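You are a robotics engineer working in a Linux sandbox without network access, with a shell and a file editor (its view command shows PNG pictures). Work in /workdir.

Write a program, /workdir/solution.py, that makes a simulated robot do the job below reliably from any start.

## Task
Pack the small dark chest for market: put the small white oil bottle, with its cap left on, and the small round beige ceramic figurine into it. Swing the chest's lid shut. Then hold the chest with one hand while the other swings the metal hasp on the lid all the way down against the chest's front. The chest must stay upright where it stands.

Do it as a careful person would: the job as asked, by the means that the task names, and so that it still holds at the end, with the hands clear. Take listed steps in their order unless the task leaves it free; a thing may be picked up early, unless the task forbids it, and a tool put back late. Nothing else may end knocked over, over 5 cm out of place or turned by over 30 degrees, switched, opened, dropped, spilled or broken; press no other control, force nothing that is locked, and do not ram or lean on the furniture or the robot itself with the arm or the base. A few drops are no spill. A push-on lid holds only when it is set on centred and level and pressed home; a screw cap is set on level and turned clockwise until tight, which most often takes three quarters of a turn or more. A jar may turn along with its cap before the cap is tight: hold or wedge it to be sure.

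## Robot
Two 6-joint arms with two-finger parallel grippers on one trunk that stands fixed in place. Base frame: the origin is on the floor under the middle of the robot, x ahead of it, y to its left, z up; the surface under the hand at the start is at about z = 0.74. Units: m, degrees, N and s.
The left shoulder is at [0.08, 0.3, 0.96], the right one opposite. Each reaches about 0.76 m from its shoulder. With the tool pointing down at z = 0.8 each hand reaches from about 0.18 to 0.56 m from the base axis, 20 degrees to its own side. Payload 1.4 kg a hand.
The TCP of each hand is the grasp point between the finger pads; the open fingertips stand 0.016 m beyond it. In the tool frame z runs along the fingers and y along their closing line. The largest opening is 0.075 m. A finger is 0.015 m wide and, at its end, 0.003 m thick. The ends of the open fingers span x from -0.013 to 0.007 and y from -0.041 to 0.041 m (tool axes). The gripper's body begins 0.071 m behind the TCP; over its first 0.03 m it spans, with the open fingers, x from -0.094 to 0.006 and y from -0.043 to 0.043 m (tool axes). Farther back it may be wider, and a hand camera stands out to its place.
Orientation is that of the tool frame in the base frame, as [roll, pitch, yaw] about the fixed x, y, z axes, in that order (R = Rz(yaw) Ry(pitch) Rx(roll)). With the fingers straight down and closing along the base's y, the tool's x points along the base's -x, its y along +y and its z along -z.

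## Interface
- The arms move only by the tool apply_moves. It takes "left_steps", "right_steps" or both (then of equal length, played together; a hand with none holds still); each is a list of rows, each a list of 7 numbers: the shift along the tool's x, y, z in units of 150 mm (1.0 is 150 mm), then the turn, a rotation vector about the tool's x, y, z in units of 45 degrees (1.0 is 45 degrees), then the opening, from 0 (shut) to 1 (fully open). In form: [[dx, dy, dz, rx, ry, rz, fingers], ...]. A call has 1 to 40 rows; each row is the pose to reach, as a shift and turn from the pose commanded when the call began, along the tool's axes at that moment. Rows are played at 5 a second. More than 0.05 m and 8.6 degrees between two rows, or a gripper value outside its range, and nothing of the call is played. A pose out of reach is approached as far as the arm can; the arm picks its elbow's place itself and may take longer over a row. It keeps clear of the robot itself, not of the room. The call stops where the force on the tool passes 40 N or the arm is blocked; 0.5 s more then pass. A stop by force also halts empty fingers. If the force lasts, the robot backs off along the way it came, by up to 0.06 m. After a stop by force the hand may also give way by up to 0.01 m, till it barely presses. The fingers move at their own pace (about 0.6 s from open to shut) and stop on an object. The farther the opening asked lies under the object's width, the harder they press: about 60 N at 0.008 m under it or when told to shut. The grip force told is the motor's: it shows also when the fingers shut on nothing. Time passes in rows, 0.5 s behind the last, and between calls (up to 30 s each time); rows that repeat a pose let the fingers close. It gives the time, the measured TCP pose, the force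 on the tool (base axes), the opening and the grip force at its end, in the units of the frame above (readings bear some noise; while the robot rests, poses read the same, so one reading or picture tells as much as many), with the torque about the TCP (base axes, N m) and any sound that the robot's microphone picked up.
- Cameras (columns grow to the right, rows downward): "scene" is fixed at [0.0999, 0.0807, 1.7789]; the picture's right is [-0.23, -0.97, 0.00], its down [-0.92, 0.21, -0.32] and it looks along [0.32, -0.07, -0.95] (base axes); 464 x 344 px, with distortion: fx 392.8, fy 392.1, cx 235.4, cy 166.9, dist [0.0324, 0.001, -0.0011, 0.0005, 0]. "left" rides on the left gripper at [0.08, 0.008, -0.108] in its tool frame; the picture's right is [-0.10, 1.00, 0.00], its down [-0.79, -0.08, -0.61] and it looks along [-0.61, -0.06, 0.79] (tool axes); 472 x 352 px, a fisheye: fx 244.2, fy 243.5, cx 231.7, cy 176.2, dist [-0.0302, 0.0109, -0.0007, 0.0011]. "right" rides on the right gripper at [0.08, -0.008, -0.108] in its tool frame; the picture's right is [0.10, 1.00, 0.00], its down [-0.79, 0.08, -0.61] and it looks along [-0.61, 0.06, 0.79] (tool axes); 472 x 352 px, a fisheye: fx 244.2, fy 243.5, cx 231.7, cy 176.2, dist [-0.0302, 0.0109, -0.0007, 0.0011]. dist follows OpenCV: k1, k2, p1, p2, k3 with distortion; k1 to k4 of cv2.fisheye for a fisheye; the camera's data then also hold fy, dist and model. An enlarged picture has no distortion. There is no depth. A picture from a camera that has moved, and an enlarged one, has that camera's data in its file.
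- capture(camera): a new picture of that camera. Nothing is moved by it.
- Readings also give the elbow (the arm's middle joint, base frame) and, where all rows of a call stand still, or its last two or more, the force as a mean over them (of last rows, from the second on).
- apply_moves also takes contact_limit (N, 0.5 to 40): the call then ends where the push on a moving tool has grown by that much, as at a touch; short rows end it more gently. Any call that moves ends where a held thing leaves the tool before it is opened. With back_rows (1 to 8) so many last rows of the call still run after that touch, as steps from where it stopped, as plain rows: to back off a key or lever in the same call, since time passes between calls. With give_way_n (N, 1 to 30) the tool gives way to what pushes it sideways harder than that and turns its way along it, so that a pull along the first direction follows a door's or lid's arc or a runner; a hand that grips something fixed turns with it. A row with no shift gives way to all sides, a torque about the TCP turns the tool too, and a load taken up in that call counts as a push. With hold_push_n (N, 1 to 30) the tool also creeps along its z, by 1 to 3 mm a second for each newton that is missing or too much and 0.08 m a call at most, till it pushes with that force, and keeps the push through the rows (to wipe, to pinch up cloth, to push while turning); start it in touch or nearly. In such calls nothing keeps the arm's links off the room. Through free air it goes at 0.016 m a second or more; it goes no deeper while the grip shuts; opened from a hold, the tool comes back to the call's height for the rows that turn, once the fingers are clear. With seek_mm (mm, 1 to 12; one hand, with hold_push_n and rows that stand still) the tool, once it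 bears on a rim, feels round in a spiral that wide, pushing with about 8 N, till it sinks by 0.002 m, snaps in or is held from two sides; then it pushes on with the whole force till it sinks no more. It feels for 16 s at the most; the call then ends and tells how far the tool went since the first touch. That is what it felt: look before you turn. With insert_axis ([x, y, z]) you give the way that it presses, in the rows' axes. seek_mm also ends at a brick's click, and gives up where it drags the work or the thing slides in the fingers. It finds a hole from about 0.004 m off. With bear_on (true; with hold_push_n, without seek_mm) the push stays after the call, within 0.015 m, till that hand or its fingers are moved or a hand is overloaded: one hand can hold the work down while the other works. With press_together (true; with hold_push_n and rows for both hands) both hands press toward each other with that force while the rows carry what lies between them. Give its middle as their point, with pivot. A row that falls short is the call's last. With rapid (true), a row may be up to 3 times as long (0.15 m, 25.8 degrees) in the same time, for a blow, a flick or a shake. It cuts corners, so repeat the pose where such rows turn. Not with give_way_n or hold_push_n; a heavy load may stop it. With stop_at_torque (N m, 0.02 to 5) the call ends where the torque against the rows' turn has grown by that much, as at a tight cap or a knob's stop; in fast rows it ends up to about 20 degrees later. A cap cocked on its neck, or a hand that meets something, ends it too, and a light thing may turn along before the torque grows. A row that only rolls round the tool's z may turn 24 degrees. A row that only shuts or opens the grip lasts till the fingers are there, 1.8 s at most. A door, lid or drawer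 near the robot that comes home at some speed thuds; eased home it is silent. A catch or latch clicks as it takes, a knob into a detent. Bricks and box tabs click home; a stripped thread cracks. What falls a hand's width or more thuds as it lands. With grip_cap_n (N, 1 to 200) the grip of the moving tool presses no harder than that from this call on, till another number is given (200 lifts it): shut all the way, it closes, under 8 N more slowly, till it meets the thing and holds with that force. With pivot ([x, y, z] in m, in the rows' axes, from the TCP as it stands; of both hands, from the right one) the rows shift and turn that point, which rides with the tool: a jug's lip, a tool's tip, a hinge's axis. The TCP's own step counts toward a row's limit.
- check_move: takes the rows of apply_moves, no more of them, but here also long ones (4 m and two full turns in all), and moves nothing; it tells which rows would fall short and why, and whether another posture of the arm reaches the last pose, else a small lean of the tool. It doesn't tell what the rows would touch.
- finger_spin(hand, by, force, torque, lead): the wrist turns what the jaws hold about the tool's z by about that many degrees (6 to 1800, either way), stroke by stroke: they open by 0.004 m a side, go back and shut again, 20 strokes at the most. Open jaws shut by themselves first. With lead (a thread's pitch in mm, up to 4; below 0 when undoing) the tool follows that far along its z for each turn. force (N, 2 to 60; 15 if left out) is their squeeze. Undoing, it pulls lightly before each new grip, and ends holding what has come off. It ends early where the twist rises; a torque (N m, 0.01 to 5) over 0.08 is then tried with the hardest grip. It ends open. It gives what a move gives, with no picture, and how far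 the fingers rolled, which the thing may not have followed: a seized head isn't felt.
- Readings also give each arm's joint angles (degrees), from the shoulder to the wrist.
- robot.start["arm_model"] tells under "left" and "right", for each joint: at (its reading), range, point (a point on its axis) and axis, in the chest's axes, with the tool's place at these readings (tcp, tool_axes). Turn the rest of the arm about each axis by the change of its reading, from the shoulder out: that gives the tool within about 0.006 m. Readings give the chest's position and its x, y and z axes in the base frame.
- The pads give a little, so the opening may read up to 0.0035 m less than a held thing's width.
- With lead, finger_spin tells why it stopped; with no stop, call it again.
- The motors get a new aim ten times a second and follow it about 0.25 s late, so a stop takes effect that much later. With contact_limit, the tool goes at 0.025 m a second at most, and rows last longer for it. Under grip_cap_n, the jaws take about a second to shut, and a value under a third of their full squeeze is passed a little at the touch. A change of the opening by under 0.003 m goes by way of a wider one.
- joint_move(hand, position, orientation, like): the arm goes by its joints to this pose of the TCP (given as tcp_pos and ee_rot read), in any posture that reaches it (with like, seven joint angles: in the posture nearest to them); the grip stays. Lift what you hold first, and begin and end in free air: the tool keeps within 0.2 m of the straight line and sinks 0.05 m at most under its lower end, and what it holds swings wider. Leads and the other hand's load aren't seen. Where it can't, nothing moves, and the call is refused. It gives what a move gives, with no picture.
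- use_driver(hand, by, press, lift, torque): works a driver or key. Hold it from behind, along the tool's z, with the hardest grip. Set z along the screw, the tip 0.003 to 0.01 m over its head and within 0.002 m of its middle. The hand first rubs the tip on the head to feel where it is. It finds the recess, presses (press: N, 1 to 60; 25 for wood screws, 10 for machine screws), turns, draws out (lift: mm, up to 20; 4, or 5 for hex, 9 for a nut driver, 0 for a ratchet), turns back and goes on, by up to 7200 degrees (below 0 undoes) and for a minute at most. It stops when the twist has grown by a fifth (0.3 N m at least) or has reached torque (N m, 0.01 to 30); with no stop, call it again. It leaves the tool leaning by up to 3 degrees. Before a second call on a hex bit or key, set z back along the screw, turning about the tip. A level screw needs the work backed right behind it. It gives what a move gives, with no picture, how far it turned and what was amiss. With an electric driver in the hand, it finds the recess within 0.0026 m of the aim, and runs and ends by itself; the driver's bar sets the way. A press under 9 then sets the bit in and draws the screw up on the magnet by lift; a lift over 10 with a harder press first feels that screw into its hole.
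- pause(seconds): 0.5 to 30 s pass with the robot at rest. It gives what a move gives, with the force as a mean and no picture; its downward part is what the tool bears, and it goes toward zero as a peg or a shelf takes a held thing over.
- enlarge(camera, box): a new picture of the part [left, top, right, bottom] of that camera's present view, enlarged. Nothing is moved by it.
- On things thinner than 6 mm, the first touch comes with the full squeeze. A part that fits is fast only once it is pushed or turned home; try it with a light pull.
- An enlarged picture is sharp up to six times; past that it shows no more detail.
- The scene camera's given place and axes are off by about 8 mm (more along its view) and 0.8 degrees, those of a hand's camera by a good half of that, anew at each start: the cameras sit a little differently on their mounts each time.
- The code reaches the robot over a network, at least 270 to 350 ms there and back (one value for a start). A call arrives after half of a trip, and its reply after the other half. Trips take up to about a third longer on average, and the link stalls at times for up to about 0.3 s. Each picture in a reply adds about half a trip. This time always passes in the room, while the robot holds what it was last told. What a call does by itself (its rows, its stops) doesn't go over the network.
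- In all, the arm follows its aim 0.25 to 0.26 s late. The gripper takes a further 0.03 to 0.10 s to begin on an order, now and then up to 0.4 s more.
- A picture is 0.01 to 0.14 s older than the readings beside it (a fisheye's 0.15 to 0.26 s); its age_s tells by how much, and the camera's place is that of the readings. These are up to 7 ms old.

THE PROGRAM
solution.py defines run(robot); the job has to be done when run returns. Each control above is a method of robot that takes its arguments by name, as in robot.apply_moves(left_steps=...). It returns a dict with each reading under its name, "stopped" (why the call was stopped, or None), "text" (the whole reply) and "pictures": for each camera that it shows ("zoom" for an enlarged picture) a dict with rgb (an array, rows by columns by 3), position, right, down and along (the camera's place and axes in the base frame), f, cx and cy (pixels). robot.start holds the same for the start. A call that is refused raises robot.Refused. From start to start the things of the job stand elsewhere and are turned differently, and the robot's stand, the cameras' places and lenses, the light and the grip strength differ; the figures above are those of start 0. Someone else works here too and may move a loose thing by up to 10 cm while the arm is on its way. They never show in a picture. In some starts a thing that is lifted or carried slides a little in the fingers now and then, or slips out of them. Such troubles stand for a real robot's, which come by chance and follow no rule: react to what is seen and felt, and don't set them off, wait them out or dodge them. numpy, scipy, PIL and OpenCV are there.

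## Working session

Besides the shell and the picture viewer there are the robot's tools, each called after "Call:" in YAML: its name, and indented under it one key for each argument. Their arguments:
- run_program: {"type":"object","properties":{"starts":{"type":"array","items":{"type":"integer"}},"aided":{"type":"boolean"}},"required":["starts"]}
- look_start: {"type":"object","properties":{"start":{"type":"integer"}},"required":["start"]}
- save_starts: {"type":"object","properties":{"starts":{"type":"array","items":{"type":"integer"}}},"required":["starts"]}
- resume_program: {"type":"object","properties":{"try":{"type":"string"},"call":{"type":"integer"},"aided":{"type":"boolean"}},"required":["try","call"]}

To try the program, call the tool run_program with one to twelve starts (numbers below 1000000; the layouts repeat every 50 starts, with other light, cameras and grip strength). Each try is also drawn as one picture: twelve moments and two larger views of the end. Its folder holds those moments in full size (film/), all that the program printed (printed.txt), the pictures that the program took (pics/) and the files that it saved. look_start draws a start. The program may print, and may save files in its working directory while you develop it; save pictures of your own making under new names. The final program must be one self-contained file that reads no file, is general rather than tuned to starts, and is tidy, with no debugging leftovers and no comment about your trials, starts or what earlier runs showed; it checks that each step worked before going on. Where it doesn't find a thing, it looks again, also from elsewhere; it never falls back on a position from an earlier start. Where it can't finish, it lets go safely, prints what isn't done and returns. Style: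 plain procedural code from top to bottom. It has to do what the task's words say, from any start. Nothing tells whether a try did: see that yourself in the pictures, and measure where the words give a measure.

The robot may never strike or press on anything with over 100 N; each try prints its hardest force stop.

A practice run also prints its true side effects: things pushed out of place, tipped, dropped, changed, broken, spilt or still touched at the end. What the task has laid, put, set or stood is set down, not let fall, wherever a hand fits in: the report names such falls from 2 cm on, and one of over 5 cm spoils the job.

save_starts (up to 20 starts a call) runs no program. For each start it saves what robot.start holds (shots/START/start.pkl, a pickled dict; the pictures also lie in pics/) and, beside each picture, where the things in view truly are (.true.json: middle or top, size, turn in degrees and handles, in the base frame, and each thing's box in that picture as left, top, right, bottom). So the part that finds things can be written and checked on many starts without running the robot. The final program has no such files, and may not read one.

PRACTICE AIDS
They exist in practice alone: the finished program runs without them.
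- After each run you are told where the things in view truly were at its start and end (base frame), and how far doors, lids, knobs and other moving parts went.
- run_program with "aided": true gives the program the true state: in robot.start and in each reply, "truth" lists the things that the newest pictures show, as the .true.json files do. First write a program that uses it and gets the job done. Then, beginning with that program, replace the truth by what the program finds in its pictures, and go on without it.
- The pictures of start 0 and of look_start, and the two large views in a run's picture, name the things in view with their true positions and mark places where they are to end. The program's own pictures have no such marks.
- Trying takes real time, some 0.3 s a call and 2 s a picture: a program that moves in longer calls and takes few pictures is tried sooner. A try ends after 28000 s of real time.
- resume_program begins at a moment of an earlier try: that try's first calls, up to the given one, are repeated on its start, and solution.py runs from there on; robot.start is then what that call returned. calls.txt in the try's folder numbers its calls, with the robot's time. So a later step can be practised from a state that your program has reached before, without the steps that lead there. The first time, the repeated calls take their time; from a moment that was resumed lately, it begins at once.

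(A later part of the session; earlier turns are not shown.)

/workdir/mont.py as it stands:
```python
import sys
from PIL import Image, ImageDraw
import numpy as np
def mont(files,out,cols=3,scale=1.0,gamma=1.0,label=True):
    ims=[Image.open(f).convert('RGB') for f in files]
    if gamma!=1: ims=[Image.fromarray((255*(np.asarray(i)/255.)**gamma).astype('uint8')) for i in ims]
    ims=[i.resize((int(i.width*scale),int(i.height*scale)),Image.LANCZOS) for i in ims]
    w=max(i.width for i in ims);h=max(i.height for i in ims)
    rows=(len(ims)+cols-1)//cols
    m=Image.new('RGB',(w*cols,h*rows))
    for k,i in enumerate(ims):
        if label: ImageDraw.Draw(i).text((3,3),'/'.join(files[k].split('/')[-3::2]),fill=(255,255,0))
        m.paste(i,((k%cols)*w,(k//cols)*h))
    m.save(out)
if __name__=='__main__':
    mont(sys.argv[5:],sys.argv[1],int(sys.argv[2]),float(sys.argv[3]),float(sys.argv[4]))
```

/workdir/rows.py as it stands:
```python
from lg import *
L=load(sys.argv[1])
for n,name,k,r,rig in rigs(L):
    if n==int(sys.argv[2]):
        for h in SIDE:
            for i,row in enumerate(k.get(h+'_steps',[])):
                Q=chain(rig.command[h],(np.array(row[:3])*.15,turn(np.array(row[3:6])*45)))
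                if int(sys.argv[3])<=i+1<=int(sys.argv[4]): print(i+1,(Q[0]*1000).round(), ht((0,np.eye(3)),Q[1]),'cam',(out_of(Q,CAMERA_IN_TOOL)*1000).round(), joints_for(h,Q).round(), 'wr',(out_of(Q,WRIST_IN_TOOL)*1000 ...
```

Call:
run_program:
  starts: [8,14,17,12,0,2,35,36]
  aided: true

```text
start 8: the program ran to its end; ended at 376 s after 141 calls; force stops 0; side effects: none; picture: runs/022_start8/film.png
truly, at the start (base frame, m): cream hen figurine middle [0.372, 0.395, 0.777], turned -140.0 degrees; small dark chest middle [0.404, 0.137, 0.807], turned -97.0 degrees; small oil bottle middle [0.382, -0.019, 0.781], turned -90.0 degrees; chest lid middle [0.488, 0.127, 0.922], turned to 100.0 degrees (shut 0.0, open 100.0); chest hasp middle [0.509, 0.124, 1.0], turned to 120.0 degrees (shut 0.0, open 120.0); wire bow middle [0.598, 0.35, 0.75], turned -90.0 degrees; lid middle [0.382, -0.019, 0.818], turned -90.0 degrees; marker pen middle [0.58, -0.119, 0.749], turned -82.0 degrees; top wax paper sheet middle [0.664, -0.543, 0.741]; middle wax paper sheet middle [0.663, -0.545, 0.741]; bottom wax paper sheet middle [0.662, -0.547, 0.74]; kitchen scale middle [0.39, -0.685, 0.749], turned -90.0 degrees
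truly, at the end (base frame, m): small dark chest middle [0.404, 0.136, 0.807], turned -96.0 degrees; chest lid middle [0.41, 0.135, 0.896], turned to -0.0 degrees (shut 0.0, open 100.0); chest hasp middle [0.354, 0.141, 0.854], turned to -0.0 degrees (shut 0.0, open 120.0); kitchen scale tare button middle [0.314, -0.74, 0.759], slid to -0.0 (shut 0.0, open 0.002); kitchen scale middle [0.39, -0.685, 0.749], turned -90.0 degrees; green plastic board middle [0.44, 0.785, 0.746], turned -90.0 degrees; wire bow middle [0.598, 0.35, 0.75], turned -90.0 degrees
truly, parts that move: chest lid turns from 0 (shut) to 100 (open) degrees: 100 at the start, -0 to 100 on the way, -0 at the end; chest hasp turns from 0 (shut) to 120 (open) degrees: 120 at the start, -0 to 120 on the way, -0 at the end; kitchen scale tare button slides from 0 (shut) to 2 (open) mm: -0 at the start, -0 to -0 on the way, -0 at the end; opened carton left flap turns from 0 (shut) to 150 (open) degrees: -0 at the start, -0 to -0 on the way, -0 at the end; opened carton front flap turns from 0 (shut) to 150 (open) degrees: -0 at the start, -0 to -0 on the way, -0 at the end
packing the figurine: the figurine is no longer where it was seen
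Done.

start 14: the program ran to its end; ended at 319 s after 126 calls; force stops 0; side effects: none; picture: runs/022_start14/film.png
truly, at the start (base frame, m): cream hen figurine middle [0.365, 0.102, 0.777], turned -57.0 degrees; small dark chest middle [0.415, -0.082, 0.807], turned -84.0 degrees; small oil bottle middle [0.382, -0.21, 0.781], turned -90.0 degrees; chest lid middle [0.499, -0.073, 0.922], turned to 100.0 degrees (shut 0.0, open 100.0); chest hasp middle [0.52, -0.071, 1.0], turned to 120.0 degrees (shut 0.0, open 120.0); lid middle [0.382, -0.21, 0.818], turned -90.0 degrees; wire bow middle [0.598, 0.3, 0.75], turned -90.0 degrees; marker pen middle [0.58, -0.31, 0.749], turned -82.0 degrees; top wax paper sheet middle [0.664, -0.593, 0.741]; middle wax paper sheet middle [0.663, -0.595, 0.741]; bottom wax paper sheet middle [0.662, -0.597, 0.74]; second fondant slice middle [0.4, 0.735, 0.784], turned -90.0 degrees; front end fondant slice middle [0.36, 0.735, 0.784], turned -90.0 degrees; third fondant slice middle [0.44, 0.735, 0.784], turned -90.0 degrees
truly, at the end (base frame, m): small dark chest middle [0.414, -0.082, 0.807], turned -84.0 degrees; chest lid middle [0.42, -0.082, 0.896], turned to -0.0 degrees (shut 0.0, open 100.0); chest hasp middle [0.364, -0.087, 0.854], turned to -0.0 degrees (shut 0.0, open 120.0); kitchen scale middle [0.39, -0.735, 0.749], turned -90.0 degrees; green plastic board middle [0.44, 0.735, 0.746], turned -90.0 degrees; wire bow middle [0.598, 0.3, 0.75], turned -90.0 degrees
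truly, parts that move: chest lid turns from 0 (shut) to 100 (open) degrees: 100 at the start, -0 to 100 on the way, -0 at the end; chest hasp turns from 0 (shut) to 120 (open) degrees: 120 at the start, -0 to 120 on the way, -0 at the end; opened carton front flap turns from 0 (shut) to 150 (open) degrees: -0 at the start, -0 to -0 on the way, -0 at the end; opened carton left flap turns from 0 (shut) to 150 (open) degrees: -0 at the start, -0 to -0 on the way, -0 at the end; taped carton front flap turns from 0 (shut) to 150 (open) degrees: -0 at the start, -0 to -0 on the way, -0 at the end
Done.

start 17: the program ran to its end; ended at 353 s after 137 calls; force stops 0; side effects: none; picture: runs/022_start17/film.png
truly, at the start (base frame, m): cream hen figurine middle [0.513, 0.224, 0.777], turned 96.0 degrees; small dark chest middle [0.51, 0.026, 0.807], turned -98.0 degrees; small oil bottle middle [0.529, -0.12, 0.781], turned -90.0 degrees; chest lid middle [0.594, 0.014, 0.922], turned to 100.0 degrees (shut 0.0, open 100.0); chest hasp middle [0.615, 0.011, 1.0], turned to 120.0 degrees (shut 0.0, open 120.0); lid middle [0.529, -0.12, 0.818], turned -90.0 degrees; wire bow middle [0.648, 0.35, 0.75], turned -90.0 degrees; marker pen middle [0.727, -0.22, 0.749], turned -82.0 degrees; kitchen scale middle [0.44, -0.685, 0.749], turned -90.0 degrees; top wax paper sheet middle [0.714, -0.543, 0.741]; middle wax paper sheet middle [0.713, -0.545, 0.741]; bottom wax paper sheet middle [0.712, -0.547, 0.74]
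truly, at the end (base frame, m): small dark chest middle [0.509, 0.023, 0.807], turned -97.0 degrees; chest lid middle [0.515, 0.023, 0.896], turned to -0.0 degrees (shut 0.0, open 100.0); chest hasp middle [0.46, 0.029, 0.854], turned to -0.0 degrees (shut 0.0, open 120.0); kitchen scale tare button middle [0.364, -0.74, 0.759], slid to -0.0 (shut 0.0, open 0.002); kitchen scale middle [0.44, -0.685, 0.749], turned -90.0 degrees
truly, parts that move: chest lid turns from 0 (shut) to 100 (open) degrees: 100 at the start, -0 to 100 on the way, -0 at the end; chest hasp turns from 0 (shut) to 120 (open) degrees: 120 at the start, -0 to 120 on the way, -0 at the end; opened carton front flap turns from 0 (shut) to 150 (open) degrees: -0 at the start, -0 to -0 on the way, -0 at the end; opened carton left flap turns from 0 (shut) to 150 (open) degrees: -0 at the start, -0 to -0 on the way, -0 at the end; opened carton right flap turns from 0 (shut) to 150 (open) degrees: -0 at the start, -0 to -0 on the way, -0 at the end; kitchen scale tare button slides from 0 (shut) to 2 (open) mm: -0 at the start, -0 to -0 on the way, -0 at the end
packing the figurine: the figurine is no longer where it was seen
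Done.

start 12: the program ran to its end; ended at 306 s after 126 calls; force stops 0; side effects: none; picture: runs/022_start12/film.png
truly, at the start (base frame, m): cream hen figurine middle [0.499, 0.188, 0.777], turned 166.0 degrees; small dark chest middle [0.516, -0.09, 0.807], turned -90.0 degrees; small oil bottle middle [0.482, -0.26, 0.781], turned -90.0 degrees; chest lid middle [0.6, -0.09, 0.922], turned to 100.0 degrees (shut 0.0, open 100.0); chest hasp middle [0.622, -0.09, 1.0], turned to 120.0 degrees (shut 0.0, open 120.0); lid middle [0.482, -0.26, 0.818], turned -90.0 degrees; wire bow middle [0.698, 0.25, 0.75], turned -90.0 degrees; marker pen middle [0.68, -0.36, 0.749], turned -82.0 degrees; front end fondant slice middle [0.46, 0.685, 0.784], turned -90.0 degrees; second fondant slice middle [0.5, 0.685, 0.784], turned -90.0 degrees; third fondant slice middle [0.54, 0.685, 0.784], turned -90.0 degrees; green plastic board middle [0.54, 0.685, 0.746], turned -90.0 degrees; rear end fondant slice middle [0.58, 0.685, 0.784], turned -90.0 degrees
truly, at the end (base frame, m): small dark chest middle [0.516, -0.09, 0.807], turned -90.0 degrees; chest lid middle [0.521, -0.09, 0.896], turned to -0.0 degrees (shut 0.0, open 100.0); chest hasp middle [0.466, -0.09, 0.854], turned to -0.0 degrees (shut 0.0, open 120.0); front end fondant slice middle [0.46, 0.685, 0.784], turned -90.0 degrees; second fondant slice middle [0.5, 0.685, 0.784], turned -90.0 degrees; third fondant slice middle [0.54, 0.685, 0.784], turned -90.0 degrees; green plastic board middle [0.54, 0.685, 0.746], turned -90.0 degrees; kitchen scale middle [0.49, -0.785, 0.749], turned -90.0 degrees
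truly, parts that move: chest lid turns from 0 (shut) to 100 (open) degrees: 100 at the start, -0 to 100 on the way, -0 at the end; chest hasp turns from 0 (shut) to 120 (open) degrees: 120 at the start, -0 to 120 on the way, -0 at the end; taped carton front flap turns from 0 (shut) to 150 (open) degrees: -0 at the start, -0 to -0 on the way, -0 at the end; opened carton left flap turns from 0 (shut) to 150 (open) degrees: -0 at the start, -0 to -0 on the way, -0 at the end; opened carton front flap turns from 0 (shut) to 150 (open) degrees: -0 at the start, -0 to -0 on the way, -0 at the end
Done.

start 0: the program ran to its end; ended at 369 s after 136 calls; force stops 0; side effects: none; picture: runs/022_start0/film.png
truly, at the start (base frame, m): cream hen figurine middle [0.372, 0.266, 0.777], turned -150.0 degrees; small dark chest middle [0.425, 0.097, 0.807], turned -97.0 degrees; small oil bottle middle [0.432, -0.106, 0.781], turned -90.0 degrees; chest lid middle [0.509, 0.087, 0.922], turned to 100.0 degrees (shut 0.0, open 100.0); chest hasp middle [0.53, 0.084, 1.0], turned to 120.0 degrees (shut 0.0, open 120.0); lid middle [0.432, -0.106, 0.818], turned -90.0 degrees; wire bow middle [0.648, 0.3, 0.75], turned -90.0 degrees; marker pen middle [0.63, -0.206, 0.749], turned -82.0 degrees; front end fondant slice middle [0.41, 0.735, 0.784], turned -90.0 degrees; second fondant slice middle [0.45, 0.735, 0.784], turned -90.0 degrees
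truly, at the end (base frame, m): small dark chest middle [0.425, 0.096, 0.807], turned -96.0 degrees; chest lid middle [0.431, 0.096, 0.896], turned to -0.0 degrees (shut 0.0, open 100.0); chest hasp middle [0.376, 0.102, 0.854], turned to -0.0 degrees (shut 0.0, open 120.0); kitchen scale middle [0.44, -0.735, 0.749], turned -90.0 degrees; green plastic board middle [0.49, 0.735, 0.746], turned -90.0 degrees
truly, parts that move: chest lid turns from 0 (shut) to 100 (open) degrees: 100 at the start, -0 to 100 on the way, -0 at the end; chest hasp turns from 0 (shut) to 120 (open) degrees: 120 at the start, -0 to 120 on the way, -0 at the end; opened carton front flap turns from 0 (shut) to 150 (open) degrees: -0 at the start, -0 to -0 on the way, -0 at the end; opened carton left flap turns from 0 (shut) to 150 (open) degrees: -0 at the start, -0 to -0 on the way, -0 at the end
packing the figurine: the figurine is no longer where it was seen
Done.

start 2: the program ran to its end; ended at 314 s after 127 calls; force stops 0; side effects: none; picture: runs/022_start2/film.png
truly, at the start (base frame, m): cream hen figurine middle [0.466, 0.138, 0.777], turned 156.0 degrees; small dark chest middle [0.405, -0.05, 0.807], turned -90.0 degrees; small oil bottle middle [0.371, -0.22, 0.781], turned -90.0 degrees; chest lid middle [0.489, -0.05, 0.922], turned to 100.0 degrees (shut 0.0, open 100.0); chest hasp middle [0.511, -0.05, 1.0], turned to 120.0 degrees (shut 0.0, open 120.0); lid middle [0.371, -0.22, 0.818], turned -90.0 degrees; marker pen middle [0.569, -0.32, 0.749], turned -82.0 degrees; wire bow middle [0.648, 0.25, 0.75], turned -90.0 degrees; front end fondant slice middle [0.41, 0.685, 0.784], turned -90.0 degrees; second fondant slice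 middle [0.45, 0.685, 0.784], turned -90.0 degrees; third fondant slice middle [0.49, 0.685, 0.784], turned -90.0 degrees; rear end fondant slice middle [0.53, 0.685, 0.784], turned -90.0 degrees; green plastic board middle [0.49, 0.685, 0.746], turned -90.0 degrees
truly, at the end (base frame, m): small dark chest middle [0.404, -0.05, 0.807], turned -91.0 degrees; chest lid middle [0.41, -0.05, 0.896], turned to -0.0 degrees (shut 0.0, open 100.0); chest hasp middle [0.354, -0.049, 0.854], turned to -0.0 degrees (shut 0.0, open 120.0); front end fondant slice middle [0.41, 0.685, 0.784], turned -90.0 degrees; green plastic board middle [0.49, 0.685, 0.746], turned -90.0 degrees; kitchen scale middle [0.44, -0.785, 0.749], turned -90.0 degrees; marker pen middle [0.569, -0.32, 0.749], turned -82.0 degrees
truly, parts that move: chest lid turns from 0 (shut) to 100 (open) degrees: 100 at the start, -0 to 100 on the way, -0 at the end; chest hasp turns from 0 (shut) to 120 (open) degrees: 120 at the start, -0 to 120 on the way, -0 at the end; kitchen scale tare button slides from 0 (shut) to 2 (open) mm: -0 at the start, -0 to -0 on the way, -0 at the end; opened carton front flap turns from 0 (shut) to 150 (open) degrees: -0 at the start, -0 to -0 on the way, -0 at the end; opened carton left flap turns from 0 (shut) to 150 (open) degrees: -0 at the start, -0 to -0 on the way, -0 at the end
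Done.

start 35: the program ran to its end; ended at 349 s after 151 calls; force stops 1, the hardest at 40 N; side effects: none; picture: runs/022_start35/film.png
truly, at the start (base frame, m): cream hen figurine middle [0.499, 0.175, 0.777], turned 107.0 degrees; small dark chest middle [0.578, 0.0, 0.807], turned -90.0 degrees; small oil bottle middle [0.544, -0.17, 0.781], turned -90.0 degrees; chest lid middle [0.662, 0.0, 0.922], turned to 100.0 degrees (shut 0.0, open 100.0); chest hasp middle [0.684, 0.0, 1.0], turned to 120.0 degrees (shut 0.0, open 120.0); lid middle [0.544, -0.17, 0.818], turned -90.0 degrees; wire bow middle [0.698, 0.3, 0.75], turned -90.0 degrees; marker pen middle [0.742, -0.27, 0.749], turned -82.0 degrees
truly, at the end (base frame, m): small dark chest middle [0.56, 0.009, 0.807], turned -86.0 degrees; chest lid middle [0.566, 0.009, 0.896], turned to -0.0 degrees (shut 0.0, open 100.0); chest hasp middle [0.511, 0.005, 0.854], turned to -0.0 degrees (shut 0.0, open 120.0); front end fondant slice middle [0.46, 0.735, 0.784], turned -90.0 degrees; kitchen scale middle [0.49, -0.735, 0.749], turned -90.0 degrees; second fondant slice middle [0.5, 0.735, 0.784], turned -90.0 degrees; third fondant slice middle [0.54, 0.735, 0.784], turned -90.0 degrees
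truly, parts that move: chest lid turns from 0 (shut) to 100 (open) degrees: 100 at the start, -0 to 100 on the way, -0 at the end; chest hasp turns from 0 (shut) to 120 (open) degrees: 120 at the start, -0 to 120 on the way, -0 at the end; opened carton front flap turns from 0 (shut) to 150 (open) degrees: -0 at the start, -0 to -0 on the way, -0 at the end; opened carton left flap turns from 0 (shut) to 150 (open) degrees: -0 at the start, -0 to -0 on the way, -0 at the end; taped carton front flap turns from 0 (shut) to 150 (open) degrees: -0 at the start, -0 to -0 on the way, -0 at the end; taped carton right flap turns from 0 (shut) to 150 (open) degrees: -0 at the start, -0 to -0 on the way, -0 at the end
shutting the lid: a move ended early: stopped in row 2 (left hand): the force on the tool passed its limit at 40 N (the readings are from after the stop); the commanded pose is now the measured one
Done.

start 36: the program ran to its end; ended at 708 s after 263 calls; force stops 0; side effects: none; picture: runs/022_start36/film.png
truly, at the start (base frame, m): cream hen figurine middle [0.469, 0.29, 0.777], turned -166.0 degrees; small dark chest middle [0.38, 0.133, 0.807], turned -80.0 degrees; small oil bottle middle [0.382, -0.073, 0.781], turned -90.0 degrees; chest lid middle [0.463, 0.147, 0.922], turned to 100.0 degrees (shut 0.0, open 100.0); chest hasp middle [0.484, 0.151, 1.0], turned to 120.0 degrees (shut 0.0, open 120.0); wire bow middle [0.598, 0.3, 0.75], turned -90.0 degrees; lid middle [0.382, -0.073, 0.818], turned -90.0 degrees; marker pen middle [0.58, -0.173, 0.749], turned -82.0 degrees; top wax paper sheet middle [0.664, -0.593, 0.741]; middle wax paper sheet middle [0.663, -0.595, 0.741]; bottom wax paper sheet middle [0.662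, -0.597, 0.74]; second fondant slice middle [0.4, 0.735, 0.784], turned -90.0 degrees
truly, at the end (base frame, m): small dark chest middle [0.382, 0.132, 0.807], turned -80.0 degrees; chest lid middle [0.388, 0.133, 0.896], turned to -0.0 degrees (shut 0.0, open 100.0); chest hasp middle [0.334, 0.124, 0.854], turned to -0.0 degrees (shut 0.0, open 120.0); kitchen scale middle [0.39, -0.735, 0.749], turned -90.0 degrees
truly, parts that move: chest lid turns from 0 (shut) to 100 (open) degrees: 100 at the start, -0 to 100 on the way, -0 at the end; chest hasp turns from 0 (shut) to 120 (open) degrees: 120 at the start, -0 to 120 on the way, -0 at the end; taped carton front flap turns from 0 (shut) to 150 (open) degrees: -0 at the start, -0 to -0 on the way, -0 at the end
packing the figurine: the figurine is no longer where it was seen
packing the figurine: a move ended early: stopped in row 9 (left hand): the held thing left the tool; the commanded pose is now the measured one
packing the figurine: a move ended early: stopped in row 11 (left hand): the held thing left the tool; the commanded pose is now the measured one
packing the figurine: a move ended early: stopped in row 8 (left hand): the held thing left the tool; the commanded pose is now the measured one
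Done.
```

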